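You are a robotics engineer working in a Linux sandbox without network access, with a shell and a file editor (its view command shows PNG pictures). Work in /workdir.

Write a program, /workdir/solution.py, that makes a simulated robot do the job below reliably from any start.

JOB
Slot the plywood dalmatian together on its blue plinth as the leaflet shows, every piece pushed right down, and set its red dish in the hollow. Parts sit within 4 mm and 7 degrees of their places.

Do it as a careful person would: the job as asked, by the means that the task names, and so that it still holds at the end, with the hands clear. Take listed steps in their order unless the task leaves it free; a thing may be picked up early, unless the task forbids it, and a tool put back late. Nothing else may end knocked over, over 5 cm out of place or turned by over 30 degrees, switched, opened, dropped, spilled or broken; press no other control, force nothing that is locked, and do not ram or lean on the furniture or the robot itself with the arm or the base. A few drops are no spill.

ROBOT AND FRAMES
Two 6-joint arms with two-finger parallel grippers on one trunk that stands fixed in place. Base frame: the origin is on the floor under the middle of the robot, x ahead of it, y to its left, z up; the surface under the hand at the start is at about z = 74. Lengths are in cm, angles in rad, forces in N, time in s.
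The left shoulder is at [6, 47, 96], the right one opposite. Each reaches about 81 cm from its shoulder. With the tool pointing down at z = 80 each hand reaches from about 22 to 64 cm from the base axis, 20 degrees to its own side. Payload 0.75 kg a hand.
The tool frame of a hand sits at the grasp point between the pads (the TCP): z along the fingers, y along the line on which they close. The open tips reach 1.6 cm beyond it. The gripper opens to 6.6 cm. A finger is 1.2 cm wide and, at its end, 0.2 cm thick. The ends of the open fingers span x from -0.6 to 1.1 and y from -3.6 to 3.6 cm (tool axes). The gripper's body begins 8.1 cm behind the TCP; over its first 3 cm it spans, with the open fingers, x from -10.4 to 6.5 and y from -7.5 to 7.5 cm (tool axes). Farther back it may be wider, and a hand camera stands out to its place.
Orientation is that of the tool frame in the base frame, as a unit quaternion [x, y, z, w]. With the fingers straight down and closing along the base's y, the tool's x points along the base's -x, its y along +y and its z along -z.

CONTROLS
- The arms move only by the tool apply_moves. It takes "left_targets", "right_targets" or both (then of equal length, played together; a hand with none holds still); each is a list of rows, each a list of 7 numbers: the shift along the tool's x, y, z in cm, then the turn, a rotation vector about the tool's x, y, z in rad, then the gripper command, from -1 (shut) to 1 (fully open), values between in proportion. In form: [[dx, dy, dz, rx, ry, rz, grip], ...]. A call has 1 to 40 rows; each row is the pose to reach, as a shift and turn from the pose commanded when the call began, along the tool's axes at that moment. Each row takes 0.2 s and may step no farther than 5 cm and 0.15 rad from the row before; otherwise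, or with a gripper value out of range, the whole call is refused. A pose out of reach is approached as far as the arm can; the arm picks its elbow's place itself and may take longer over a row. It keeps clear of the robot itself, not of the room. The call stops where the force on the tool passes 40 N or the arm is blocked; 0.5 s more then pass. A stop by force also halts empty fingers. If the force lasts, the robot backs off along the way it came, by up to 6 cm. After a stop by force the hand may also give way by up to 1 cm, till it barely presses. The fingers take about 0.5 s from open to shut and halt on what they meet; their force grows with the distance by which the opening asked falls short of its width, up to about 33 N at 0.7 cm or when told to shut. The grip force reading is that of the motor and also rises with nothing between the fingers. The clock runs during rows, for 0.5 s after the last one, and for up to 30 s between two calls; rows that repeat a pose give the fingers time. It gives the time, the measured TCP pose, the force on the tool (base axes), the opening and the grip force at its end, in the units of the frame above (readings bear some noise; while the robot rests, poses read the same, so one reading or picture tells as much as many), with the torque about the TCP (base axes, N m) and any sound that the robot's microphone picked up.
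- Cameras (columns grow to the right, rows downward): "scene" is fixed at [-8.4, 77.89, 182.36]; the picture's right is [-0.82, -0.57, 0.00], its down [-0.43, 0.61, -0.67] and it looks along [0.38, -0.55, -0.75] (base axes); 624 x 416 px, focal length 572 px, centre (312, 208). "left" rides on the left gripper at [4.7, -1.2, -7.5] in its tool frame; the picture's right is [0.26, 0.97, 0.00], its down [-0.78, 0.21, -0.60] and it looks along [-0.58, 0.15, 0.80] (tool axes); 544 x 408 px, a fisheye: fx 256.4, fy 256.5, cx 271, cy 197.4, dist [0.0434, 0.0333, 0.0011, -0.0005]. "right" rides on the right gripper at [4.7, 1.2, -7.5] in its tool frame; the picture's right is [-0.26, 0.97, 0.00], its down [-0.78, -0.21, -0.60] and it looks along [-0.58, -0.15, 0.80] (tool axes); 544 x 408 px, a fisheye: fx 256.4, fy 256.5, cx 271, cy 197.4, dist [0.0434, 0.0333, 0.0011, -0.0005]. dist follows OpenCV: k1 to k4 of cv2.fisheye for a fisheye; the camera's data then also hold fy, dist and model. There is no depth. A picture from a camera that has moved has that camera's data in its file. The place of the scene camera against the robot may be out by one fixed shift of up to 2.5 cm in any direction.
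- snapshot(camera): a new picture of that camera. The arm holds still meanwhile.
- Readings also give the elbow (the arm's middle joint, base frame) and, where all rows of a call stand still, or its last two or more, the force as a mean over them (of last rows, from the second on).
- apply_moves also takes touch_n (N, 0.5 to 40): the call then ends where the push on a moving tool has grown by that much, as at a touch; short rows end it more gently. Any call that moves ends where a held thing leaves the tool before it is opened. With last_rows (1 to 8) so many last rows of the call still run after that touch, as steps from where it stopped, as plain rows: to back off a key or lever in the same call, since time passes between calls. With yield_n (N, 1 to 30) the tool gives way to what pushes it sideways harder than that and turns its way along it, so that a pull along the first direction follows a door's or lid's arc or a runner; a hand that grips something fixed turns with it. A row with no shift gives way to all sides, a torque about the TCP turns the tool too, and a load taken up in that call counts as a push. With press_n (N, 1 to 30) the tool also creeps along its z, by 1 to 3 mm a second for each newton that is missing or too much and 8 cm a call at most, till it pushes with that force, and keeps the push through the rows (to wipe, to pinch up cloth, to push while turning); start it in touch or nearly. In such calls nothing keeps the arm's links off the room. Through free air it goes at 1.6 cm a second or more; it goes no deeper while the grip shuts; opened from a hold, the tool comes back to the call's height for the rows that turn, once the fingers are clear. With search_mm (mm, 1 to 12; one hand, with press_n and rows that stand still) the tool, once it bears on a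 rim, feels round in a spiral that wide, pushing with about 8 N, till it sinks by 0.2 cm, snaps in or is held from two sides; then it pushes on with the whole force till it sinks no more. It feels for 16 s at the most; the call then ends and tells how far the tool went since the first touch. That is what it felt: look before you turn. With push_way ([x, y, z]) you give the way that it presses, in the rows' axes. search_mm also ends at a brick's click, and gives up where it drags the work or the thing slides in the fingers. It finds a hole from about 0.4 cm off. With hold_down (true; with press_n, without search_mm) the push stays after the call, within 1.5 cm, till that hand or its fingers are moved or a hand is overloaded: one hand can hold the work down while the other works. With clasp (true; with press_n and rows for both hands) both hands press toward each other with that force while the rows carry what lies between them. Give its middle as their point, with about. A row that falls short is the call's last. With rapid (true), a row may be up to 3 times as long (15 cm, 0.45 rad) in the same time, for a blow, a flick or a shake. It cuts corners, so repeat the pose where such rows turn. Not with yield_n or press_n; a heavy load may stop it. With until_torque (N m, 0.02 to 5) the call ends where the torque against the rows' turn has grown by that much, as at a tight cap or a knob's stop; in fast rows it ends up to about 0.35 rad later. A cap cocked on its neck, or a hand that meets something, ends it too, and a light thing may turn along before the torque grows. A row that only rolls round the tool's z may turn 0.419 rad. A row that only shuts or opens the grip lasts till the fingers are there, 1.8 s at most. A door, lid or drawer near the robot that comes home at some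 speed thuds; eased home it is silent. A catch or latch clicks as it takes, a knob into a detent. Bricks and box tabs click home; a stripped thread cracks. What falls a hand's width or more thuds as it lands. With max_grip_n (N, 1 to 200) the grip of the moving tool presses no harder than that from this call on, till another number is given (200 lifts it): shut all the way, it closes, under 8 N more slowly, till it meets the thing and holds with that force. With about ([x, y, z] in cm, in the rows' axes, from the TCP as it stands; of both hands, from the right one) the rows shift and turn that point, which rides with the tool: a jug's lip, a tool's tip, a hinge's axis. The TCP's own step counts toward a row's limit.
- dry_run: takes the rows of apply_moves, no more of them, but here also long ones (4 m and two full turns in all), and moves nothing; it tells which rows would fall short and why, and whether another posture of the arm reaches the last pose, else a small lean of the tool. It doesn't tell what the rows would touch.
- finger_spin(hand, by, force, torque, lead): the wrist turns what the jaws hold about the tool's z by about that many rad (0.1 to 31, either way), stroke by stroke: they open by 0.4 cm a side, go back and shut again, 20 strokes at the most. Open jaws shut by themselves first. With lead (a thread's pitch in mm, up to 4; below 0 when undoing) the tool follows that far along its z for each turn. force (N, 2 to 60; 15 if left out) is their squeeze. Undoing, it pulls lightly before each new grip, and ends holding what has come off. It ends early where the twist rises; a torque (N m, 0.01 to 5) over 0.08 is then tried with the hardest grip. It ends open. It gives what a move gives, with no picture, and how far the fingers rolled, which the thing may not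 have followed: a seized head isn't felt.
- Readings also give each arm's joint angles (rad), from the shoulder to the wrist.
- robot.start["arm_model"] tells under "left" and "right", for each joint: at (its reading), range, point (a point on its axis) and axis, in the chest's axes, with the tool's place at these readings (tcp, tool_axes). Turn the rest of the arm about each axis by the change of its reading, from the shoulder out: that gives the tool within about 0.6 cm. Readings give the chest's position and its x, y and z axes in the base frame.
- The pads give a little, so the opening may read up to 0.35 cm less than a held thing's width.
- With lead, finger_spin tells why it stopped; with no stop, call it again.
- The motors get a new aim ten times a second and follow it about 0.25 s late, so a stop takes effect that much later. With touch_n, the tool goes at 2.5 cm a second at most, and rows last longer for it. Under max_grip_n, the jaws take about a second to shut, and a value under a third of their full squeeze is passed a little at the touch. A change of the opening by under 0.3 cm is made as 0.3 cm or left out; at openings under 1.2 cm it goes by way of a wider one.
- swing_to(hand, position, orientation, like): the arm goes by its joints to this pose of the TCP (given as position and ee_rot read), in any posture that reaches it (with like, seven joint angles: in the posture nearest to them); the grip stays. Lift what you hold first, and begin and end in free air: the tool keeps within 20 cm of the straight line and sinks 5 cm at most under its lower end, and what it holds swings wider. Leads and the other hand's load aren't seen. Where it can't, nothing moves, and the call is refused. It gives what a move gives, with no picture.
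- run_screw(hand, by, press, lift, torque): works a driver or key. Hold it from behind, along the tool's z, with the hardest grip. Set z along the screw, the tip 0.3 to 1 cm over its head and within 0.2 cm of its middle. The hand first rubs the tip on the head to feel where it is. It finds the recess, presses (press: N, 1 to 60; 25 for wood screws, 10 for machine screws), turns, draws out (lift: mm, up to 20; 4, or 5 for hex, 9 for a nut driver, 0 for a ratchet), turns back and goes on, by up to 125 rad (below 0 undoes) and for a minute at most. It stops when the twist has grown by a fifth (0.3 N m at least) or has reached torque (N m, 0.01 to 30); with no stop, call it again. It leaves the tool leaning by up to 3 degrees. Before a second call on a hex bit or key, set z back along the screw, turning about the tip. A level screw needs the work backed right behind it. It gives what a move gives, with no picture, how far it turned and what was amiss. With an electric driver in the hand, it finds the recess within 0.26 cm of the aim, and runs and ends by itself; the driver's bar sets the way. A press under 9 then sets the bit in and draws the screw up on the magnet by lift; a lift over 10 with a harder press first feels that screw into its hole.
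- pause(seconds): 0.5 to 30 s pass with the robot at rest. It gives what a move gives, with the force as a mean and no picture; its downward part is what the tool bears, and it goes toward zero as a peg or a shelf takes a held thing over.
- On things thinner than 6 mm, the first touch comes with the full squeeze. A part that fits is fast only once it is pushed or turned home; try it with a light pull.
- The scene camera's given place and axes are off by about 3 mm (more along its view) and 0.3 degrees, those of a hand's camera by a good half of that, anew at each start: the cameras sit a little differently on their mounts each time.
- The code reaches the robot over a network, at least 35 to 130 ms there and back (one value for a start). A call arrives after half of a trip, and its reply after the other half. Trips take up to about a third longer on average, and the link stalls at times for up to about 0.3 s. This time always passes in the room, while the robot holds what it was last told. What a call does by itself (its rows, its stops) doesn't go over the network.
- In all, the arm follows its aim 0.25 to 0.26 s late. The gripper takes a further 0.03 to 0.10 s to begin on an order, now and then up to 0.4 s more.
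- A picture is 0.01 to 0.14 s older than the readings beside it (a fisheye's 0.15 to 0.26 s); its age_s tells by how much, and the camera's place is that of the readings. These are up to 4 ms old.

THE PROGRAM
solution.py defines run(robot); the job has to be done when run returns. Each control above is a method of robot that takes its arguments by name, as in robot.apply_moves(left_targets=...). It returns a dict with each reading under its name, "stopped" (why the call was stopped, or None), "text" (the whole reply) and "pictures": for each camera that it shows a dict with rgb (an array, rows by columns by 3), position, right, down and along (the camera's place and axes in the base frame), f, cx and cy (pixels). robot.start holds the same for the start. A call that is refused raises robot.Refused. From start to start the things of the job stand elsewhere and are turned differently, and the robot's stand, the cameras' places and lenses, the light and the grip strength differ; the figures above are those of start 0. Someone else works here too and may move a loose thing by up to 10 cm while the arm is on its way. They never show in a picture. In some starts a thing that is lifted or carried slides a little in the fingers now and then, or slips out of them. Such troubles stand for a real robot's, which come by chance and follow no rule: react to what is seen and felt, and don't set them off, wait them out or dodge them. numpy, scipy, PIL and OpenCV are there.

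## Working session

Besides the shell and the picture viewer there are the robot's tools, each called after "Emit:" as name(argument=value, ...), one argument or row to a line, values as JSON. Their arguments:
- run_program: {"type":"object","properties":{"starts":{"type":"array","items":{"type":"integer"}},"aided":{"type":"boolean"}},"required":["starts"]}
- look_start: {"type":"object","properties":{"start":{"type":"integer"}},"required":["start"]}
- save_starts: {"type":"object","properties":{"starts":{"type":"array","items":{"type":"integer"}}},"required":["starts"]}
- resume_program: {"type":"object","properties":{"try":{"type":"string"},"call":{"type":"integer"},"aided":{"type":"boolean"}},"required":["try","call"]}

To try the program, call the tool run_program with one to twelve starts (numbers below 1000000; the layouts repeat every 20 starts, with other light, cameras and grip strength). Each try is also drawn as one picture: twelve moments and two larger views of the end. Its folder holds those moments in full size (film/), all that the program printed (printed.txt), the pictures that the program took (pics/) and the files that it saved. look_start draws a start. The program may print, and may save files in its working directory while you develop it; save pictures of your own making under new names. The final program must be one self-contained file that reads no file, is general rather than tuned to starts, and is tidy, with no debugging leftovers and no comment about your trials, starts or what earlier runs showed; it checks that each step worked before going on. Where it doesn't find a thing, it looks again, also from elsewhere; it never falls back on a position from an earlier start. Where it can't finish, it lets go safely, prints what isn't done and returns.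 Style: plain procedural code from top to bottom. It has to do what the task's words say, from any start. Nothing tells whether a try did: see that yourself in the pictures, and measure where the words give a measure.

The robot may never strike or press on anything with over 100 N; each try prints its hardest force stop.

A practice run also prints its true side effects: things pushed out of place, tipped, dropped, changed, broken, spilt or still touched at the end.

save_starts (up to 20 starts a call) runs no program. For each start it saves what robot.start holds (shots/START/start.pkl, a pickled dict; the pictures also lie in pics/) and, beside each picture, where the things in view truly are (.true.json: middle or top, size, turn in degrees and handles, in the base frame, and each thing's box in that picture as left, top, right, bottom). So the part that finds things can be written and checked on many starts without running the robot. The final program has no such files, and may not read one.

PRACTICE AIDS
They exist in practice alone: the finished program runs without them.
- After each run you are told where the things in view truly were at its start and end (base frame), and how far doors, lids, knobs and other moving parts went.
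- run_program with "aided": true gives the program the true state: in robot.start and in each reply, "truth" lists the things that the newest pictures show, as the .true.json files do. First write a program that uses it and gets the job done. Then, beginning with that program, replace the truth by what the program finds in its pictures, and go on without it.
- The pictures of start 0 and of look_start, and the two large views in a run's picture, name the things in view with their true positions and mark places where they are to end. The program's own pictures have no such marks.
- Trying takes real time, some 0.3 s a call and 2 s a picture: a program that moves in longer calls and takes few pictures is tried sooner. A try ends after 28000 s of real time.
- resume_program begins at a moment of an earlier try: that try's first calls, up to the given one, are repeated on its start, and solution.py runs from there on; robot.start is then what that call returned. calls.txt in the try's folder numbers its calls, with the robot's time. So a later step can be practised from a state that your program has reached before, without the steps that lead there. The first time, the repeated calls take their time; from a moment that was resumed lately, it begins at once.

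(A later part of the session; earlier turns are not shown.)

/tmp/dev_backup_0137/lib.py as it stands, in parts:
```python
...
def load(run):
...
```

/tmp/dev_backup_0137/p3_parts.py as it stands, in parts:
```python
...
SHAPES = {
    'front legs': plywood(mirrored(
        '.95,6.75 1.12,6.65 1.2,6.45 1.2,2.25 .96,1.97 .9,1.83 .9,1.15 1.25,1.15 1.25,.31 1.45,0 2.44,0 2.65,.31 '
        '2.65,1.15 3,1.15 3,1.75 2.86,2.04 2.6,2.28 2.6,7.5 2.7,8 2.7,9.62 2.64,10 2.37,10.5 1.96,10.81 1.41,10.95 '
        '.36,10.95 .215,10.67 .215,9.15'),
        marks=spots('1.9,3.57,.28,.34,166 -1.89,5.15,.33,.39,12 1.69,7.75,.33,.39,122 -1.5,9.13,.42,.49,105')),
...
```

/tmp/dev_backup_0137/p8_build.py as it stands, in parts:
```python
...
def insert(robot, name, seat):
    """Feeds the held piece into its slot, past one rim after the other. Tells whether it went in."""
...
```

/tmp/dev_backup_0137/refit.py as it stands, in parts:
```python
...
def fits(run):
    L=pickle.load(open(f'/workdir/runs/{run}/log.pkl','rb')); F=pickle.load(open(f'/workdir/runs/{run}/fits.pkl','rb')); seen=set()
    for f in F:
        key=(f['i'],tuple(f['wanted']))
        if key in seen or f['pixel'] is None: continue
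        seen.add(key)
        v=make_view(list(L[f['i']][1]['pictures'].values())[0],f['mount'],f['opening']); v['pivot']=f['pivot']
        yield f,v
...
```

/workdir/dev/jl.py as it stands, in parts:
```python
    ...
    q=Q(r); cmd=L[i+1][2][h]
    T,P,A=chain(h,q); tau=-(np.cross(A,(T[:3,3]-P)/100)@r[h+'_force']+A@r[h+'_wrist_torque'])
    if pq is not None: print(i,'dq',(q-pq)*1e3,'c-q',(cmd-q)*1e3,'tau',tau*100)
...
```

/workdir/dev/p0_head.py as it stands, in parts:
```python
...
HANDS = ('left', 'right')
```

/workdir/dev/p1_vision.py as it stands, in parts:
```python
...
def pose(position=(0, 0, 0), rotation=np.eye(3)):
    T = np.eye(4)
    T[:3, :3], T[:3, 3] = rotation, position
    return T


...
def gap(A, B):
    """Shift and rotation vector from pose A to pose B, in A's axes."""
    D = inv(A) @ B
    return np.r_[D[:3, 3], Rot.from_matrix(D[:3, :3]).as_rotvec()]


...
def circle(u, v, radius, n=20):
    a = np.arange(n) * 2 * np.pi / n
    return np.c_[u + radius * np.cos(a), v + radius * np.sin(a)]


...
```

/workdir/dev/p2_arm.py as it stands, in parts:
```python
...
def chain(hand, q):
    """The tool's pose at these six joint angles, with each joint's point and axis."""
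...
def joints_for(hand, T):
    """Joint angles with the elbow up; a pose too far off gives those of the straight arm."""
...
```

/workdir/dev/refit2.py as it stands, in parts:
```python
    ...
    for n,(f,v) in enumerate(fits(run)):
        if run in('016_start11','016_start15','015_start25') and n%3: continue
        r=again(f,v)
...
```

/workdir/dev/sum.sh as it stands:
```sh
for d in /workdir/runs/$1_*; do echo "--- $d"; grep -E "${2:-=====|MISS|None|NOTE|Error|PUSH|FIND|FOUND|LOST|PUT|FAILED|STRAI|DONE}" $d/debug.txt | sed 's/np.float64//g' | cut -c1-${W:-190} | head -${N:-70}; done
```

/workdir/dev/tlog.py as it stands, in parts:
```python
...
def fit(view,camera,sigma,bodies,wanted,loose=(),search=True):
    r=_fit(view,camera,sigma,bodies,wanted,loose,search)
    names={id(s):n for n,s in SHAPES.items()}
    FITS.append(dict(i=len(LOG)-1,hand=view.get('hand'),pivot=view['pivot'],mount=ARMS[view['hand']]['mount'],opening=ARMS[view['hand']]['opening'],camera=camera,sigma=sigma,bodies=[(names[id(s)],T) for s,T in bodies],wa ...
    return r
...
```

```bash
cd /workdir && cat dev/reshow.py dev/refit.py dev/off.py | head -80; C="(200,0,360,180)" python3 dev/reshow.py 018_start5 5 63; cp /tmp/x.png /tmp/a.png;  C="(200,0,360,180)" python3 dev/reshow.py 018_start11 5 182; python3 - <<'E'
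from PIL import Image
a=Image.open('/tmp/a.png'); b=Image.open('/tmp/x.png')
c=Image.new('RGB',(a.width+b.width,max(a.height,b.height))); c.paste(a,(0,0)); c.paste(b,(a.width,0)); c.save('/tmp/x.png')
E
```

```text
# usage: reshow.py RUN ZOOM idx... : fits again and draws
import sys,os
if os.path.exists('/tmp/x.png'): os.remove('/tmp/x.png')
from refit import *
W=[int(a) for a in sys.argv[3:]]; G={}
for f,v in fits(sys.argv[1]):
    if f['i'] in W:
        r=again(f,v); G.setdefault(f['i'],[]).append((v,r)); print(f['i'],' '.join(f"{f['bodies'][k][0][:7]} {int(r['hits'][k])}/{int(r['count'][k])}" for k in f['wanted']))
ims=[]
for i in W:
    im=overlay(G[i][0][0],{k:np.concatenate([r[k] for v,r in G[i] if k in r]) for k in ('pixel','hit')},float(sys.argv[2]),rot=False,crop=eval(os.environ.get('C','(0,0,544,300)'))); cv2.putText(im,str(i),(5,20),0,.7,(255,255,0),2); ims.append(im)
montage(ims,min(len(ims),2 if len(ims)<=4 else 3))
# usage: refit.py RUN... : runs the recorded fits again with the present code
exec(open('/workdir/dev/off.py').read())
import collections
names=list(COLOURS)
def fits(run):
    L=pickle.load(open(f'/workdir/runs/{run}/log.pkl','rb')); F=pickle.load(open(f'/workdir/runs/{run}/fits.pkl','rb')); seen=set()
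    for f in F:
        key=(f['i'],tuple(f['wanted']))
        if key in seen or f['pixel'] is None: continue
        seen.add(key)
        v=make_view(list(L[f['i']][1]['pictures'].values())[0],f['mount'],f['opening']); v['pivot']=f['pivot']
        yield f,v
def again(f,v): return fit(v,f['camera'],f['sigma'],[(SHAPES[n],T) for n,T in f['bodies']],f['wanted'],f['loose'],f['search'])
if __name__=='__main__':
  D=collections.defaultdict(list); S=collections.defaultdict(list)
  for run in sys.argv[1:]:
    for f,v in fits(run):
        r=again(f,v)
        if 'edges' not in r: continue
        w=f['wanted']; sh=r['hits'][w].sum()/r['count'][w].sum(); S[f['bodies'][w[0]][0]].append((round(float(sh),2),int(r['count'][w].sum()),run[4:],f['i']))
        if sh<.5: continue
        e=r['edges']; ch=read_at(v['log'],(r['pixel'][:,None]+e['normal'][:,None]*np.array([-1,1])[:,None]))
        for l,h,c,wo in zip(e['label'],r['hit'],ch,e['worth']):
            if l[0]>l[1]: l=l[::-1]; c=c[::-1]
            D[(l[0],l[1])].append((wo,h,*(c[1]-c[0])))
  for k,x in sorted(D.items(),key=lambda i:-len(i[1]))[:40]:
    x=np.array(x); print(f'{names[k[0]]:10s}{names[k[1]]:10s}{len(x):6d}',round(x[:,0].mean(),2),round(np.average(x[:,1],weights=x[:,0]),2),'exp',(LOG_COLOURS[k[1]]-LOG_COLOURS[k[0]])*SHARPNESS,'obs',np.median(x[:,2:],0),'sd',x[:,2:].std(0))
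  for k,x in S.items(): print(k,len(x),np.median([a[0] for a in x]),sorted(x)[:4])
import pickle,time,json,glob,sys
from PIL import Image
for f in ('p0_head','p1_vision','p2_arm','p3_parts','p4_motion','p5_world','p6_plan','p7_push'):
    try: exec(open(f'/workdir/dev/{f}.py').read())
    except FileNotFoundError: pass
_s=open('/workdir/dev/lib.py').read(); exec(_s[_s.index('np.set_print'):_s.index("exec(open('/workdir/dev/p2")])
class Replay:
    def __init__(s,run):
        s.L=pickle.load(open(f'/workdir/runs/{run}/log.pkl','rb')); s.start=s.L[0][1]; s.i=0
    def next(s):
        while s.i+1<len(s.L):
            s.i+=1; t,r,c=s.L[s.i]
            if 'left_position' in r: note_readings(r)
            if t.startswith('snap'): return take_view(s,list(r['pictures'])[0])
    def snapshot(s,camera): return s.L[s.i][1]
63 rack 80/83 hind le 21/21 front l 26/199 rump 29/48 large r 0/0 small r 82/88 large r 106/143 ears 0/0 large r 121/133 small r 77/107
182 rack 47/87 hind le 106/129 front l 26/198 rump 0/0 large r 80/91 small r 123/126 large r 84/89 ears 42/55 large r 164/170 small r 27/27
```

View /tmp/x.png

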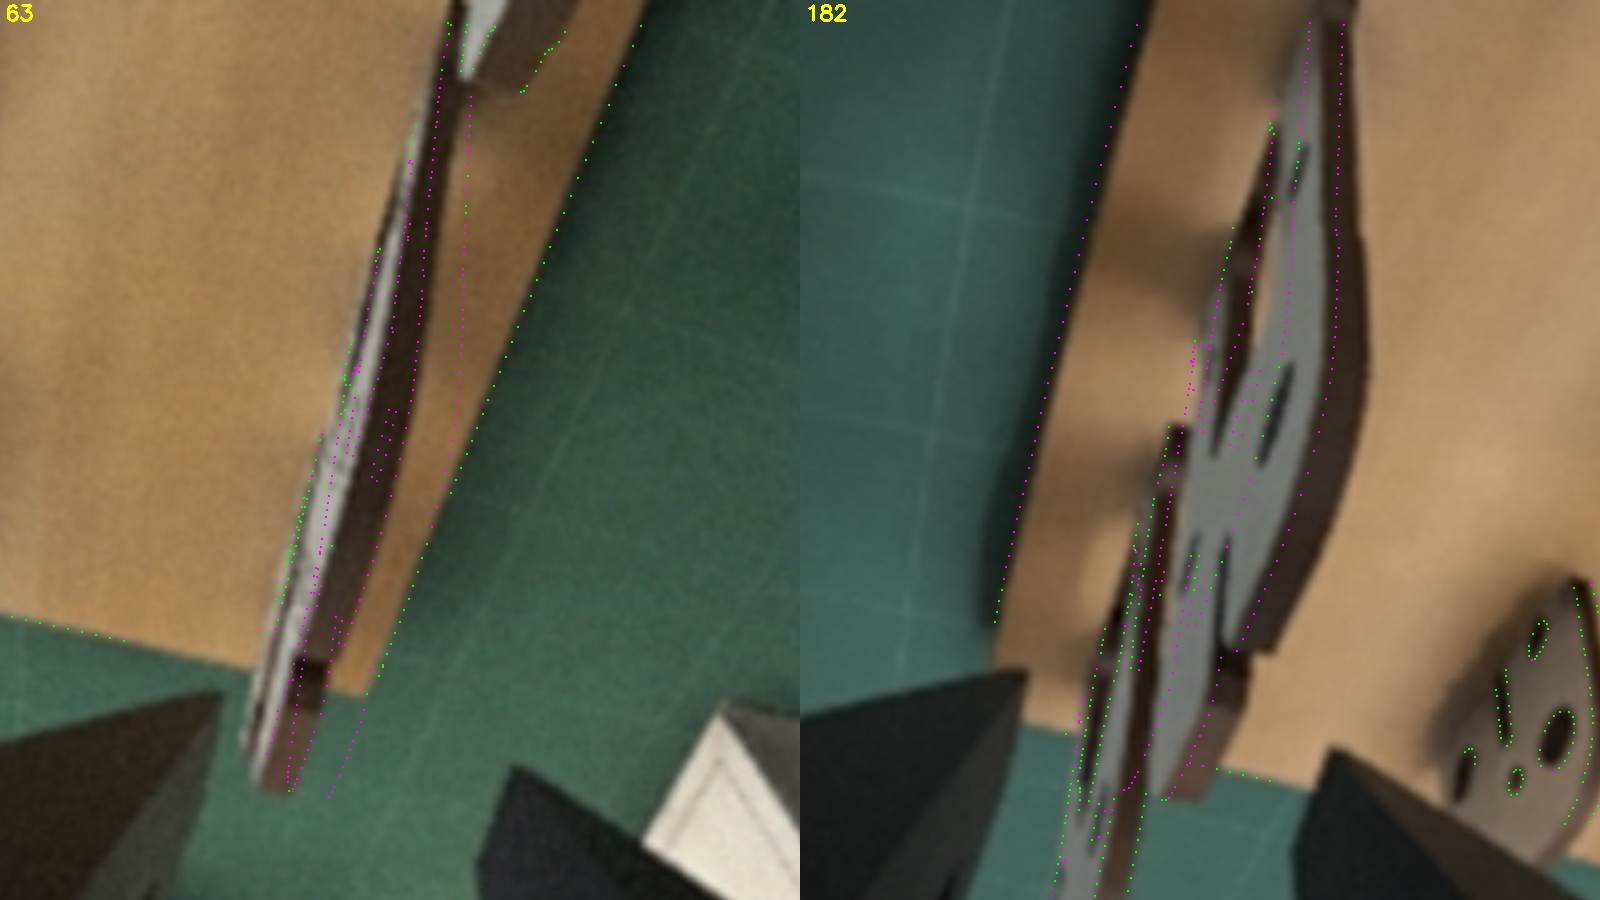

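```bash
cd /workdir/dev && cat > /tmp/t.py <<'E'
import sys; sys.path.insert(0,'/workdir/dev')
from refit import *
for run,idx in (('018_start5',[63]),('018_start11',[182]),('018_start15',[126,131,133])):
    for f,v in fits(run):
        if f['i'] in idx:
            print(run,f['i'],'sigma',f['sigma']*[1,1,1,57,57,57])
            for search,k in ((False,1),(True,1),(True,3),(True,6)):
                loose=[(a,b,c*(k if len(b)==1 else 1)) for a,b,c in f['loose']]
                t=time.time()
                r=fit(v,f['camera'],f['sigma'],[(SHAPES[n],T) for n,T in f['bodies']],f['wanted'],loose,search)
                m=loose[-1][1][0]
                print(search,k,' '.join(f"{f['bodies'][j][0][:7]} {int(r['hits'][j])}/{int(r['count'][j])}" for j in f['wanted']),gap(f['camera'],r['camera'])*[1,1,1,57,57,57],gap(f['bodies'][m][1],r['bodies'][m][1])*[1,1,1,57,57,57],round(time.time()-t,2))
E
python3 /tmp/t.py
```

```text
018_start5 63 sigma [0.4  0.45 0.3  1.09 1.06 0.86]
False 1 rack 80/83 hind le 21/21 front l 26/199 rump 29/48 large r 0/0 small r 82/88 large r 106/143 ears 0/0 large r 121/133 small r 77/107 [ 0.41  0.41 -0.86 -0.26  0.03  0.14] [ 0.01  0.01 -0.01 -1.78  0.   -0.05] 0.12
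True 1 rack 105/105 hind le 25/25 front l 154/162 rump 13/16 large r 0/0 small r 82/90 large r 109/143 ears 0/0 large r 122/135 small r 78/108 [ 0.41  0.4  -0.93 -0.32  0.12  0.14] [ 0.   -0.01 -0.03  0.1  -0.1  -0.07] 0.23
True 3 rack 104/105 hind le 21/23 front l 148/160 rump 14/17 large r 0/0 small r 84/90 large r 108/142 ears 0/0 large r 122/138 small r 79/108 [ 0.38  0.45 -0.95 -0.32  0.12  0.32] [ 0.06 -0.02 -0.07  0.31 -0.25 -0.27] 0.23
True 6 rack 105/105 hind le 22/24 front l 148/159 rump 15/17 large r 0/0 small r 84/90 large r 106/141 ears 0/0 large r 123/138 small r 79/108 [ 0.38  0.45 -0.95 -0.33  0.13  0.33] [ 0.09 -0.05 -0.07  0.31 -0.25 -0.27] 0.27
018_start11 182 sigma [0.35 0.38 0.28 0.84 0.75 0.75]
False 1 rack 47/87 hind le 106/129 front l 26/198 rump 0/0 large r 80/91 small r 123/126 large r 84/89 ears 42/55 large r 164/170 small r 27/27 [-0.45 -0.04 -0.11 -0.76  0.45 -0.04] [ 0.   -0.01 -0.02 -1.44  0.06 -0.04] 0.15
True 1 rack 50/85 hind le 141/169 front l 221/229 rump 0/0 large r 85/96 small r 125/128 large r 84/89 ears 43/56 large r 169/174 small r 25/27 [-0.47 -0.   -0.11 -0.68  0.5  -0.09] [ 0.02 -0.01  0.02 -0.05 -0.24  0.09] 0.22
True 3 rack 51/84 hind le 139/166 front l 220/230 rump 0/0 large r 83/94 small r 124/127 large r 84/89 ears 41/56 large r 169/174 small r 27/28 [-0.47 -0.02 -0.11 -0.7   0.48 -0.06] [-0.06 -0.06  0.05 -0.15 -0.43 -0.09] 0.25
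True 6 rack 49/84 hind le 137/165 front l 218/227 rump 0/0 large r 82/93 small r 124/127 large r 84/89 ears 42/56 large r 168/172 small r 26/27 [-0.46 -0.03 -0.11 -0.72  0.48 -0.05] [-0.11 -0.09  0.07 -0.23 -0.49 -0.27] 0.27
018_start15 126 sigma [0.27 0.27 0.27 0.8  0.84 0.81]
False 1 plinth 78/120 dish 34/156 [ 0.   -0.05  0.03 -0.08 -0.08  0.05] [-0.02 -0.02  0.06  0.03  0.46  0.02] 0.04
True 1 plinth 78/120 dish 34/156 [ 0.   -0.05  0.03 -0.08 -0.09  0.05] [-0.02 -0.02  0.06  0.03  0.42  0.03] 0.11
True 3 plinth 81/138 dish 119/144 [-0.01 -0.06  0.01 -0.16 -0.02  0.05] [ 0.01  0.06  0.25 10.76 -3.19  0.02] 0.16
True 6 plinth 80/128 dish 121/144 [-0.01 -0.04  0.02 -0.07 -0.04  0.09] [ 0.02  0.12  0.31 11.32 -3.17 -1.04] 0.17
018_start15 131 sigma [0.39 0.39 0.28 0.83 0.83 0.94]
False 1 plinth 128/164 dish 81/156 [-0.05  0.02  0.04 -0.07  0.23  0.2 ] [ 0.01  0.03  0.03  0.09 -0.22  0.03] 0.04
True 1 plinth 123/161 dish 58/152 [-0.05  0.01  0.03 -0.11  0.23  0.18] [-0.06 -0.32  0.03  0.3  -1.01 -0.02] 0.11
True 3 plinth 127/179 dish 151/155 [-0.07  0.    0.02 -0.15  0.29  0.2 ] [-0.01  0.02  0.08 10.13 -3.16  0.22] 0.15
True 6 plinth 127/169 dish 152/157 [-0.06  0.03  0.03 -0.07  0.26  0.22] [ 0.01  0.05  0.13 10.71 -3.33 -0.22] 0.17
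018_start15 133 sigma [0.3  0.3  0.26 0.79 0.82 0.84]
False 1 plinth 92/144 dish 50/153 [ 0.03 -0.02 -0.04 -0.06 -0.2   0.03] [ 0.01  0.04  0.04  0.04 -0.2   0.04] 0.04
True 1 plinth 93/144 dish 50/155 [ 0.03 -0.02 -0.04 -0.06 -0.2   0.03] [ 0.01  0.04  0.04  0.04 -0.2   0.05] 0.11
True 3 plinth 92/160 dish 140/153 [ 0.02 -0.03 -0.05 -0.12 -0.16  0.03] [-0.    0.04  0.2  10.34 -3.24  0.29] 0.15
True 6 plinth 91/155 dish 141/154 [ 0.02 -0.01 -0.05 -0.04 -0.17  0.05] [ 0.01  0.05  0.22 10.56 -3.43  1.53] 0.19
```

```bash
cd /workdir && grep -E "shove|PUSH|NOTE|FIND|FOUND" runs/018_start11/debug.txt | cut -c1-170 | sed 's/np.float64//g'
```

```text
   shove [ 0.19 -0.27 -0.07] 1.10 [6.9, -3.3, -3.7]
   shove [0.13 0.93 0.19] 1.52 [-3.8, 4.5, -1.0]
   shove [0.79 0.83 1.01] 2.23 [-5.6, 7.6, 3.3]
   shove [-1.21 -1.86 -0.26] 0.40 [-7.5, 3.3, 1.9]
   shove [0.09 0.04 0.07] 0.33 [-5.8, 4.2, 1.6]
   shove [0.13 0.33 0.23] 0.61 [-7.9, 5.4, 2.6]
   shove [-0.07 -0.19 -0.02] 0.44 [-4.4, 3.0, 3.3]
   shove [ 0.16  0.14 -0.11] 0.54 [-7.8, 4.7, 1.9]
   shove [-0.17 -0.08 -0.17] 0.48 [-7.6, 5.3, 2.4]
   shove [ 0.02 -0.06  0.05] 0.41 [-8.0, 6.0, 2.1]
   shove [-0.09 -0.09 -0.07] 0.39 [-7.9, 6.2, 2.0]
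   shove [ 0.1   0.04 -0.03] 0.42 [-8.2, 6.8, 1.5]
   shove [-0.11  0.09 -0.1 ] 0.56 [-6.6, 5.7, 2.5]
FIND plinth [ 37.36   5.86 185.57]
FOUND #43 [ 45.46  14.01 224.93]
PUSH 43 left ((-15, 4.8, 180), 20, (12.0)) [26] [ 45.56  14.28 226.03] [ 11.75  -0.05 -40.46] [ 0.26  0.12 -1.11] [2.33]
   shove [ 0.13  0.26 -0.62] 0.50 [5.3, -1.1, 0.6]
   shove [ 0.29  0.93 -0.57] 1.53 [11.1, -0.3, -3.2]
   shove [ 0.31  0.64 -0.11] 2.22 [8.9, 1.8, -2.4]
   shove [-0.12  0.23  0.03] 2.35 [4.2, 4.4, -1.4]
PUSH 53 left ((-15, 0, 180), 0, (1.5)) [4] [ 45.39  14.11 224.94] [ 1.5 -0.   0. ] [ 1.45 -0.08  0.28] [2.02]
   shove [ 0.5   0.05 -0.04] 0.47 [4.3, -1.2, -0.2]
   shove [ 0.23  1.37 -0.01] 1.50 [-5.9, 6.7, 2.2]
   shove [0.36 0.33 0.38] 2.07 [-4.5, 6.0, 1.8]
   shove [0.79 0.32 0.54] 2.98 [-4.5, 7.3, 6.2]
   shove [1.16 1.69 0.57] 5.04 [-7.6, 13.7, 12.2]
FIND plinth [ 41.62   8.9  208.34]
FOUND #68 [ 42.5    9.81 213.93]
PUSH 68 left ((-15, 4.8, 180), 20, (9.0)) [23] [ 44.35  13.07 225.2 ] [  8.86   0.75 -30.35] [  3.62   0.98 -11.27] [0.18]
   shove [ 0.25 -0.18 -0.6 ] 0.45 [6.2, -2.1, -2.0]
   shove [ 0.39  1.2  -0.26] 1.48 [-2.6, 4.9, -0.3]
   shove [0.83 0.71 1.03] 2.65 [-4.1, 6.4, 2.8]
   shove [1.53 1.26 1.05] 4.83 [-3.3, 11.7, 7.6]
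PUSH 79 left ((-15, 4.8, 180), 20, (6.0)) [20] [ 42.55   9.87 213.92] [  5.88   1.02 -20.23] [ 1.84  0.56 -5.53] [0.6]
   shove [ 0.34  0.22 -0.62] 0.28 [6.2, -3.0, -1.3]
   shove [ 0.91  1.22 -0.49] 1.73 [12.4, -2.2, -5.3]
   shove [0.73 0.85 0.54] 2.78 [9.9, -0.5, -1.3]
   shove [0.54 0.36 0.84] 3.53 [7.4, 0.8, 1.5]
   shove [0.6  0.27 0.8 ] 4.38 [-1.4, 8.4, 7.1]
   shove [0.62 0.25 0.71] 5.26 [2.2, 7.8, 10.8]
PUSH 92 left ((-15, 4.8, 180), 0, (4.5)) [7] [ 41.39   8.19 208.51] [ 4.49 -0.3  -7.55] [ 4.46 -0.53 -5.99] [0.87]
   shove [ 0.24 -0.26 -0.01] 0.34 [-3.4, -4.6, 2.4]
   shove [ 1.24 -0.64  0.03] 1.57 [-0.4, -8.1, 4.8]
   shove [ 0.63 -0.02  0.01] 2.15 [5.4, -7.9, 9.8]
NOTE 101 stopped in row 2 (right hand): the force on the tool passed its limit at 40 N (the readings are from after the stop); the commanded pose is now the measured one 
PUSH 104 right ((13.3, 6.5, 90), 0, (3.0)) [1] [ 37.67   6.71 202.64] [ -0.36  -2.97 -13.95] [ -0.42  -3.36 -12.49] [0.85]
   shove [ 0.49 -0.38  0.13] 0.56 [-5.0, -10.8, 6.5]
   shove [ 1.55 -0.5   0.05] 2.02 [-0.8, -8.3, 3.3]
NOTE 110 stopped in row 2 (right hand): the force on the tool passed its limit at 40 N (the readings are from after the stop); the commanded pose is now the measured one 
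PUSH 113 right ((13.3, 6.5, 90), 20, (1.5)) [1] [ 36.72   9.99 189.97] [ 0.42 -1.44 -7.72] [-0.15 -1.62 -6.05] [1.18]
   shove [-0.33  0.67 -0.39] 0.61 [-4.9, 3.3, 2.3]
   shove [ 0.22  0.77 -0.22] 1.41 [-4.6, 7.2, 1.4]
   shove [0.01 0.1  0.01] 1.54 [-5.1, 7.4, 2.3]
   shove [0.04 0.06 0.04] 1.63 [-4.4, 6.4, 2.0]
PUSH 125 left ((-4.5, -6.5, -90), 0, (3.0)) [0] [ 36.46  11.7  184.09] [ 0.12  3.   -4.72] [-0.14  3.31 -6.09] [1.62]
   shove [-0.31  0.55 -0.36] 0.23 [-3.5, 3.2, 2.0]
   shove [ 0.29  0.62 -0.18] 0.78 [-3.7, 7.4, 3.1]
   shove [ 0.    0.01 -0.01] 0.79 [-3.3, 5.8, 2.4]
PUSH 134 left ((4.5, -6.5, -90), -20, (1.5)) [0] [ 36.9    8.39 178.12] [0.47 1.42 3.38] [0.11 1.59 3.72] [1.54]
   shove [-0.23  0.45 -0.25] 0.29 [-3.7, 4.1, 1.3]
   shove [ 0.31  0.94 -0.23] 1.01 [-5.4, 7.7, 1.5]
   shove [ 0.29  0.27 -0.09] 1.39 [-3.7, 7.6, 2.4]
   shove [-0.19 -0.32 -0.  ] 1.02 [-4.0, 7.1, 0.4]
   shove [-0.23 -0.33  0.01] 0.62 [-3.4, 6.7, 0.7]
PUSH 145 left ((-4.5, -6.5, -90), -20, (1.5)) [0] [ 36.84   6.61 181.72] [ 0.53  1.4  -1.05] [ 0.11  1.86 -3.77] [1.56]
   shove [ 0.24  0.41 -0.06] 0.45 [-3.6, 4.3, 1.5]
   shove [ 0.24  0.44 -0.26] 0.86 [-3.5, 6.8, 2.1]
   shove [ 0.05  0.06 -0.14] 0.97 [-3.4, 7.1, 2.9]
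PUSH 154 left ((4.5, -6.5, -90), -20, (1.5)) [0] [ 36.84   4.72 178.08] [0.47 1.42 3.38] [-0.01  1.6   3.24] [0.78]
```

```bash
cd /workdir && grep -E "shove|PUSH|NOTE|FIND|FOUND" runs/018_start15/debug.txt | cut -c1-170 | sed 's/np.float64//g'; cat dev/rows.py
```

```text
   shove [-0.12  0.32 -1.06] 0.63 [10.9, -4.0, -4.3]
   shove [0.15 0.24 0.08] 0.66 [8.6, -2.8, -2.6]
   shove [0.31 0.28 0.07] 0.91 [9.5, -1.3, -3.6]
   shove [0.07 0.1  0.06] 0.97 [8.6, -1.3, -2.0]
   shove [-0.02  0.07  0.05] 0.97 [9.5, -1.0, -2.9]
   shove [0.07 0.09 0.06] 1.03 [7.7, -1.0, -3.0]
   shove [ 0.15 -0.04  0.07] 1.05 [7.3, -0.9, -3.8]
   shove [0.05 0.05 0.02] 1.09 [7.2, -0.6, -2.6]
   shove [ 0.12 -0.    0.01] 1.16 [7.4, -1.2, -3.4]
   shove [ 0.04  0.05 -0.  ] 1.20 [7.5, -1.3, -3.2]
PUSH 36 left ((-9, 6.5, 90), 0, (9.0)) [3] [ 41.59  16.49 267.94] [ 2.18 -8.64 28.33] [ 2.32 -7.99 30.12] [2.08]
   shove [-0.31 -0.11 -0.38] 0.62 [-1.2, -3.4, -0.3]
   shove [-1.08 -0.53  0.19] 1.76 [-6.3, 2.4, 3.3]
   shove [-0.4  -0.38  0.08] 2.33 [-5.0, 3.0, 2.4]
   shove [0.02 0.08 0.03] 2.31 [-8.5, 2.1, 5.1]
   shove [-0.02  0.07  0.03] 2.31 [-7.2, 3.3, 4.2]
PUSH 48 left ((13.3, -6.5, -90), -20, (4.5)) [2] [ 33.57  14.44 298.11] [ 0.65  4.42 23.17] [-0.52  4.98 21.97] [2.56]
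   shove [0.14 0.06 0.02] 0.46 [5.2, -1.6, -4.0]
   shove [0.34 0.51 0.1 ] 0.95 [6.2, 1.9, -3.1]
   shove [-0.09  0.11 -0.07] 0.95 [4.3, 2.0, -3.4]
   shove [-0.02  0.14 -0.07] 1.03 [6.5, 1.2, -2.9]
   shove [ 0.03  0.12 -0.05] 1.15 [6.0, 0.0, -3.5]
   shove [-0.06  0.05  0.01] 1.13 [5.4, -0.1, -2.5]
   shove [-0.06  0.03 -0.05] 1.13 [5.2, 0.3, -3.2]
   shove [-0.2   0.1  -0.05] 1.09 [4.4, 0.3, -2.5]
   shove [-0.3   0.14 -0.06] 1.12 [2.3, 1.9, -2.8]
   shove [-0.11  0.19  0.06] 1.26 [0.2, 5.4, -0.8]
PUSH 66 left ((-9, 6.5, 90), 0, (9.0)) [3] [ 37.74  17.31 319.93] [ 2.18 -8.64 28.33] [ 2.37 -7.85 29.75] [2.65]
   shove [0.17 0.15 0.07] 0.54 [-3.3, 5.3, 2.6]
   shove [ 1.02  0.51 -0.11] 1.52 [4.0, 4.2, 1.7]
   shove [ 0.12 -0.15 -0.  ] 1.55 [3.0, 1.6, 0.3]
   shove [-0.19 -0.01 -0.01] 1.36 [3.4, 5.4, 5.8]
   shove [-0.42 -0.09 -0.03] 0.94 [1.3, 2.9, 1.6]
   shove [-0.56 -0.1  -0.02] 0.43 [-2.1, 3.4, 2.5]
   shove [-0.52 -0.1  -0.04] 0.30 [-4.3, 3.6, 2.0]
PUSH 79 left ((-9, 6.5, 90), -20, (4.5)) [2] [ 34.31   9.59 349.56] [-0.9  -4.39 16.81] [-0.11 -4.9  14.66] [1.35]
   shove [-0.07  0.29 -0.17] 0.54 [-3.2, 6.3, 4.3]
   shove [0.44 0.6  0.13] 1.26 [-1.1, 10.2, 8.0]
   shove [0.74 0.25 0.37] 1.98 [-0.1, 13.6, 16.1]
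NOTE 86 stopped in row 2 (left hand): the force on the tool passed its limit at 40 N (the readings are from after the stop); the commanded pose is now the measured one ['
PUSH 89 left ((-9, 6.5, 90), -20, (1.5)) [8] [ 33.2    4.72 364.17] [-0.44 -1.43  5.6 ] [ 0.18 -1.8   5.04] [0.56]
   shove [ 0.24  0.49 -1.1 ] 0.54 [6.6, -1.7, -2.2]
   shove [ 0.46  0.5  -0.11] 1.02 [8.6, -3.5, -4.7]
   shove [0.71 0.32 0.32] 1.57 [9.8, -1.8, -3.1]
   shove [0.59 0.34 0.34] 2.20 [8.6, -1.1, -2.8]
   shove [0.54 0.35 0.33] 2.85 [10.1, 1.2, -0.6]
PUSH 101 left ((15, 4.8, 0), -20, (1.5)) [7] [ 33.77   2.7  368.73] [-1.43  0.45  5.06] [-0.89  0.22  2.87] [0.16]
FIND plinth [ 33.     2.88 371.83]
FOUND #129 [ 32.95   2.84 371.83]
FIND plinth [ 32.99   2.85 371.82]
FOUND #135 [ 32.93   2.82 371.69]
exec(open('/workdir/dev/off.py').read())
run=sys.argv[1]
L=pickle.load(open(f'/workdir/runs/{run}/log.pkl','rb'))
for i in range(int(sys.argv[2]),int(sys.argv[3])):
    t,r,c=L[i]
    if t=='apply_moves':
        h=sys.argv[4]
        T=pose(r[h+'_position'],Rot.from_quat(r[h+'_ee_rot']).as_matrix())
        C=chain(h,c[h])[0] if h in c else T
        print(i,r['clock'],h,T[:3,3],'cmd-before',C[:3,3],np.array(r[h+'_joint angles']),'F',r[h+'_force'],[l[:150] for l in r['text'].split('\n') if 'reach' in l or 'stopped' in l or 'posture' in l])
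```

```bash
cd /workdir && python3 dev/rows.py 018_start15 80 90 left | cut -c1-200; python3 dev/rows.py 018_start11 95 112 right | cut -c1-200; grep -n "" runs/018_start15/calls.txt | sed -n '84,87p' | cut -c1-500
```

```text
80 168.5 left [24.65 12.56 79.7 ] cmd-before [23.18 12.25 89.5 ] [ 0.76  0.61  0.    1.79  0.71  1.16 -2.54] F [0.7, -0.6, 2.0] []
82 170.5 left [24.99 12.33 76.9 ] cmd-before [24.28 12.67 79.7 ] [ 0.77  0.68  0.    1.78  0.72  1.1  -2.57] F [-2.2, 3.1, 1.8] []
83 171.4 left [24.73 11.67 76.35] cmd-before [24.48 11.92 76.74] [ 0.79  0.71  0.    1.75  0.72  1.11 -2.54] F [-3.2, 6.3, 4.3] []
84 172.4 left [24.76 10.83 76.64] cmd-before [24.27 10.98 76.35] [ 0.79  0.7   0.    1.75  0.75  1.1  -2.5 ] F [-1.1, 10.2, 8.0] []
85 173.4 left [24.61  9.33 76.89] cmd-before [23.84  9.56 76.52] [ 0.81  0.69  0.    1.75  0.79  1.05 -2.46] F [-0.1, 13.6, 16.1] []
86 174.4 left [24.38  9.   76.87] cmd-before [22.91  7.85 76.41] [ 0.82  0.69  0.    1.75  0.8   1.04 -2.46] F [0.8, -0.8, -0.9] ['stopped in row 2 (left hand): the force on the tool passed its limit 
87 176.2 left [24.42 10.05 79.58] cmd-before [24.38  9.   76.87] [ 0.81  0.61  0.    1.78  0.77  1.08 -2.43] F [3.8, -3.5, -3.5] []
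88 178.8 left [24.26 10.11 88.58] cmd-before [24.31 10.24 80.11] [ 0.81  0.42  0.    1.76  0.71  1.25 -2.27] F [5.2, -4.1, -1.4] []
95 210.2 right [28.08 -4.67 80.7 ] cmd-before [ 28.71  -7.38 105.41] [ 0.85  0.77  0.    1.4   0.64  1.27 -2.22] F [2.1, 1.2, 1.9] []
97 212.3 right [29.53 -4.72 77.86] cmd-before [27.76 -4.8  80.1 ] [ 0.82  0.83  0.    1.39  0.66  1.21 -2.27] F [-2.7, -2.5, 1.5] []
98 213.3 right [29.53 -4.28 77.87] cmd-before [29.69 -4.75 77.49] [ 0.83  0.84  0.    1.37  0.67  1.21 -2.27] F [-3.4, -4.6, 2.4] []
99 214.2 right [29.32 -2.96 77.94] cmd-before [29.43 -4.04 77.5 ] [ 0.85  0.83  0.    1.37  0.69  1.16 -2.17] F [-0.4, -8.1, 4.8] []
100 215.2 right [27.71 -0.59 77.95] cmd-before [27.98 -2.06 77.54] [ 0.9   0.83  0.    1.38  0.75  1.09 -2.11] F [5.4, -7.9, 9.8] []
101 216.3 right [26.05  0.91 77.99] cmd-before [25.67  0.28 77.53] [ 0.94  0.83  0.    1.39  0.76  1.05 -2.01] F [-0.6, 0.2, 0.4] ['stopped in row 2 (right hand): the force on the tool passed its limi
102 218.0 right [26.48 -0.42 80.65] cmd-before [26.05  0.91 77.99] [ 0.92  0.75  0.    1.44  0.75  1.09 -2.  ] F [3.8, 5.5, -2.5] []
103 220.6 right [26.23 -0.47 89.49] cmd-before [26.28 -0.36 81.15] [ 0.92  0.6   0.    1.39  0.7   1.25 -1.88] F [-2.3, -2.8, -1.2] []
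105 223.5 right [26.28  0.77 81.71] cmd-before [25.83  0.02 89.84] [ 0.93  0.75  0.    1.41  0.77  1.09 -2.02] F [0.0, -0.2, 1.1] []
107 225.7 right [26.71  1.04 77.81] cmd-before [25.59  0.68 80.99] [ 0.93  0.83  0.    1.39  0.79  1.04 -2.07] F [-3.6, -4.6, 2.6] []
108 226.7 right [26.86  1.4  77.68] cmd-before [26.62  1.03 77.33] [ 0.93  0.86  0.    1.34  0.78  1.07 -2.05] F [-5.0, -10.8, 6.5] []
109 227.6 right [27.04  2.68 77.62] cmd-before [26.27  1.77 77.07] [ 0.94  0.86  0.    1.34  0.81  1.   -1.97] F [-0.8, -8.3, 3.3] []
110 228.7 right [26.16  4.11 77.71] cmd-before [24.87  3.56 76.95] [ 0.98  0.86  0.    1.34  0.82  0.95 -1.91] F [-1.0, 0.8, -0.4] ['stopped in row 2 (right hand): the force on the tool passed its lim
111 230.5 right [26.47  2.79 80.2 ] cmd-before [26.16  4.11 77.71] [ 0.96  0.78  0.    1.4   0.8   0.98 -1.89] F [3.1, 5.6, -2.7] []
84:84 172.4 s apply_moves
85:85 173.4 s apply_moves
86:86 174.4 s apply_moves
87:87 176.2 s apply_moves
```

```bash
cd /workdir && python3 - <<'E'
import pickle
for run in ('018_start15','018_start11'):
    L=pickle.load(open(f'/workdir/runs/{run}/log.pkl','rb'))
    last={}
    for i,(t,r,c) in enumerate(L):
        if not t.startswith('snap') and i: continue
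        out=[]
        for x in r.get('truth',[]):
            if 'rack' in x['name'] or 'plinth' in x['name'] or x['name'] in('hind legs','backbone'):
                key=(x['name'],x['centre'][1]>0 if 'rack' in x['name'] else 0); v=(x['centre'][:2],x['yaw'],x['tilt'])
                if last.get(key)!=v: out.append((x['name'][-8:],*v)); last[key]=v
        if out: print(run,i,out)
E
```

```text
018_start15 0 [('g plinth', [41.7, 16.5], -92.0, 0), ('ind legs', [46.8, 53.7], -90.0, 0), ('backbone', [47.3, -14.1], -82.0, 0)]
018_start15 36 [('g plinth', [33.4, 14.5], -62.0, 0)]
018_start15 48 [('g plinth', [37.7, 17.5], -40.0, 0)]
018_start15 66 [('g plinth', [34.4, 9.7], -10.0, 0)]
018_start15 79 [('g plinth', [33.5, 4.9], 4.0, 0)]
018_start15 89 [('g plinth', [33.9, 2.9], 9.0, 0)]
018_start15 101 [('g plinth', [32.9, 2.9], 11.0, 0)]
018_start15 110 [('backbone', [47.3, -14.2], -81.0, 0)]
018_start15 126 [('g plinth', [32.9, 2.9], 12.0, 0)]
018_start11 0 [('g plinth', [45.7, 14.6], -134.0, 0), ('ind legs', [51.8, 53.7], -90.0, 0), ('backbone', [52.3, -15.6], -89.0, 0)]
018_start11 39 [('g plinth', [45.7, 14.3], -135.0, 0)]
018_start11 53 [('g plinth', [44.6, 13.2], -135.0, 0)]
018_start11 66 [('g plinth', [42.8, 9.9], -146.0, 0)]
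018_start11 79 [('g plinth', [41.7, 8.8], -152.0, 0), ('backbone', [52.3, -15.7], -89.0, 0)]
018_start11 92 [('g plinth', [38.2, 7.1], -158.0, 0)]
018_start11 104 [('g plinth', [37.4, 10.4], -170.0, 0)]
018_start11 113 [('g plinth', [37.3, 12.2], -176.0, 0)]
018_start11 125 [('g plinth', [37.3, 8.5], 178.0, 0)]
018_start11 134 [('g plinth', [37.4, 6.7], -178.0, 0)]
018_start11 145 [('g plinth', [37.4, 4.8], 178.0, 0)]
018_start11 154 [('g plinth', [37.4, 2.9], -179.0, 0)]
```

View /workdir/runs/018_start11/film.png

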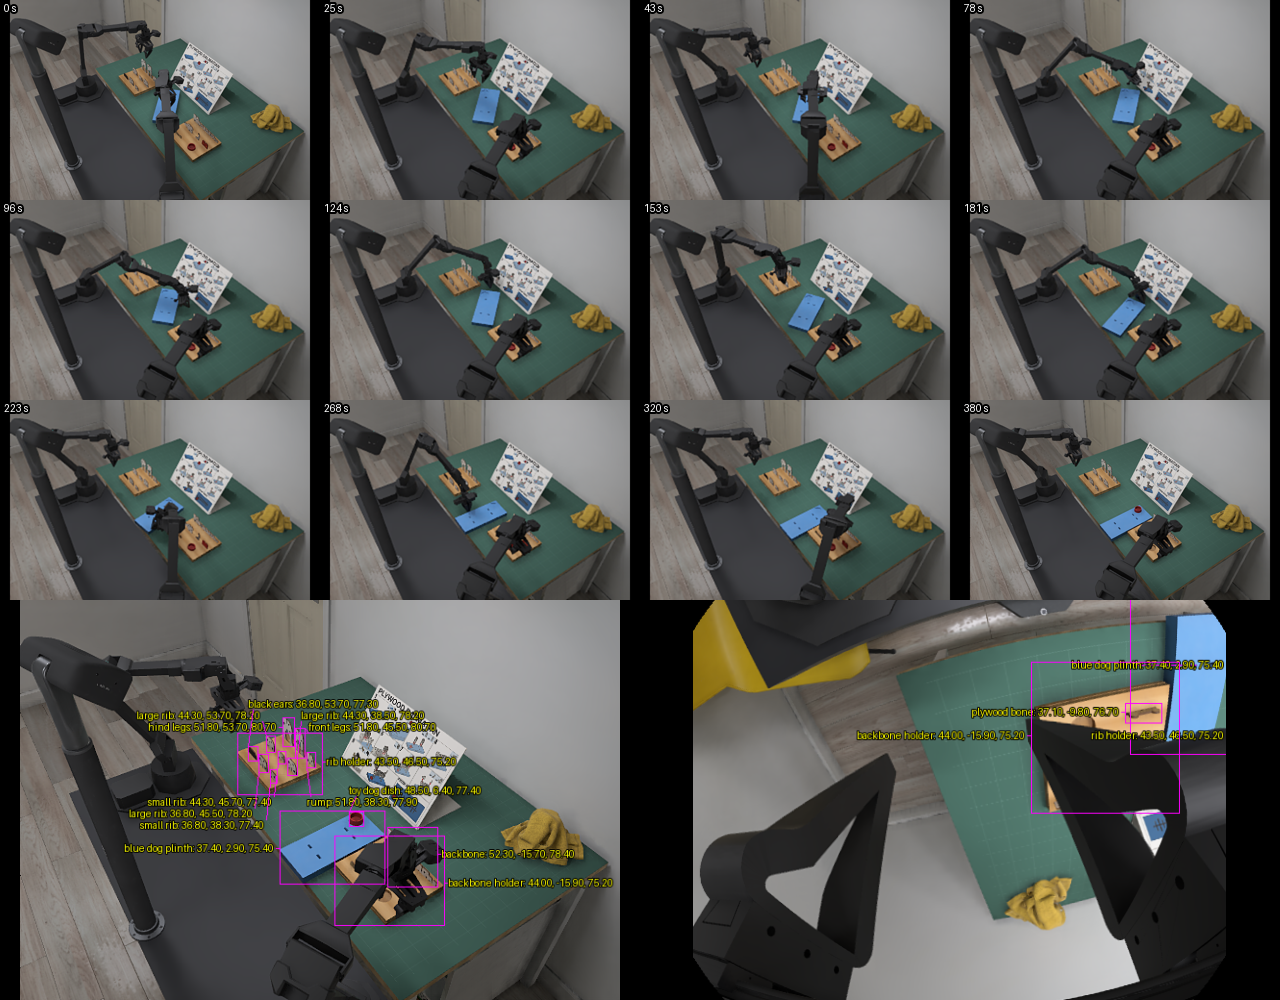

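```bash
cd /workdir/dev && cat > /tmp/t.py <<'E'
exec(open('/workdir/dev/off.py').read())
D=[]
for run in ('018_start5','018_start11','018_start15','015_start25','016_start11','016_start15'):
    L=pickle.load(open(f'/workdir/runs/{run}/log.pkl','rb'))
    for i in range(1,len(L)-1):
        t,r,c=L[i]
        if t!='apply_moves' or r['stopped']: continue
        for h in HANDS:
            if h not in c or h+'_force' not in r: continue
            cmd=L[i+1][2][h]
            if np.abs(cmd-c[h]).max()<1e-6: continue
            T=pose(r[h+'_position'],Rot.from_quat(r[h+'_ee_rot']).as_matrix()); q=joints_for(h,T)
            _,P,A=chain(h,q)
            tau=np.cross(A,(T[:3,3]-P)/100)@np.array(r[h+'_force'])+A@np.array(r[h+'_wrist_torque'])
            if np.abs(q-cmd).max()<.25: D.append(np.r_[q-cmd,tau])
D=np.array(D); print(len(D))
import matplotlib; matplotlib.use('Agg'); import matplotlib.pyplot as plt
f,ax=plt.subplots(2,3,figsize=(14,8))
for j in range(6):
    ax.flat[j].plot(D[:,j],D[:,6+j],'.',ms=3); k=np.polyfit(D[:,j],D[:,6+j],1); print(j,k,np.std(D[:,6+j]-np.polyval(k,D[:,j])))
plt.savefig('/tmp/x.png',dpi=70)
E
python3 /tmp/t.py
```

```text
1325Traceback (most recent call last):
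  File "/tmp/t.py", line 17, in <module>
    import matplotlib; matplotlib.use('Agg'); import matplotlib.pyplot as plt
    ^^^^^^^^^^^^^^^^^
ModuleNotFoundError: No module named 'matplotlib'
```

```bash
cd /workdir/dev && python3 - <<'E'
s=open('/tmp/t.py').read()
s=s[:s.index('import matplotlib')]+'''
im=np.full((800,1350,3),255,np.uint8)
for j in range(6):
    k=np.polyfit(D[:,j],D[:,6+j],1); print(j,k,np.std(D[:,6+j]-np.polyval(k,D[:,j])),np.abs(D[:,j]).max(),np.abs(D[:,6+j]).max())
    x=D[:,j]/np.abs(D[:,j]).max()*210+225+450*(j%3); y=-D[:,6+j]/np.abs(D[:,6+j]).max()*190+200+400*(j//3)
    for a,b in zip(x,y): cv2.circle(im,(int(a),int(b)),1,(0,0,200),-1)
cv2.imwrite('/tmp/x.png',im)
'''
exec(s)
E
```

```text
1325
0 [ 4.66 -0.27] 0.7342167256199902 0.2404080117954246 6.00143
1 [-1.15 -0.74] 1.500718042542434 0.248890569008108 14.640856263999733
2 [21.03 -0.46] 1.347062903094226 0.1164519587770727 10.231964637975828
3 [ 0.38 -0.01] 0.22102555319459066 0.2333279500112113 1.1638565068578184
4 [ 0.91 -0.03] 0.8707172612191999 0.09087244763461566 5.590192729031328
5 [ 0.26 -0.01] 0.05519125609074628 0.1861504612983914 0.33493028689393634
```

View /tmp/x.png

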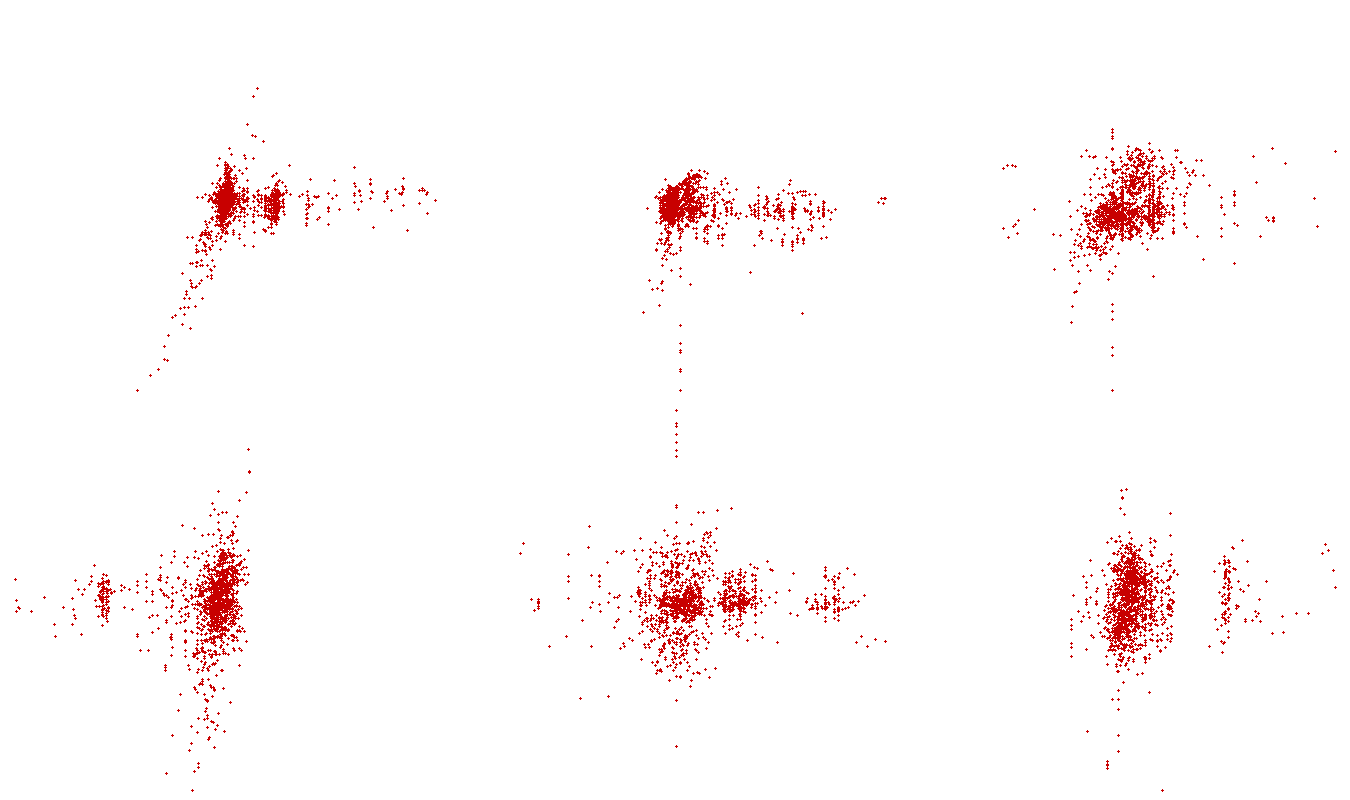

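```bash
cd /workdir/dev && python3 - <<'E'
s=open('/tmp/t.py').read().replace(",'015_start25','016_start11','016_start15'","")
s=s[:s.index('import matplotlib')]+'''
im=np.full((800,1350,3),255,np.uint8)
for j in range(6):
    k=np.polyfit(D[:,j],D[:,6+j],1); print(j,k,np.std(D[:,6+j]-np.polyval(k,D[:,j])),np.abs(D[:,j]).max(),np.abs(D[:,6+j]).max())
    x=D[:,j]/np.abs(D[:,j]).max()*210+225+450*(j%3); y=-D[:,6+j]/np.abs(D[:,6+j]).max()*190+200+400*(j//3)
    for a,b in zip(x,y): cv2.circle(im,(int(a),int(b)),1,(0,0,200),-1)
cv2.imwrite('/tmp/x.png',im)
'''
exec(s)
E
```

```text
286
0 [62.23  0.08] 0.548043299944616 0.10072720184954731 6.00143
1 [65.48 -0.6 ] 1.3229961711039782 0.03709931652263143 8.67067587255879
2 [101.58   0.12] 1.1761963235859212 0.03915710663017591 6.590194356037449
3 [11.51  0.01] 0.27600404137921597 0.040328204869467865 1.1638565068578184
4 [33.34 -0.13] 0.9660993154439725 0.024409316254107694 2.6814698438550093
5 [ 0.79 -0.01] 0.05651324739595232 0.038481237603602336 0.19444955439499023
```

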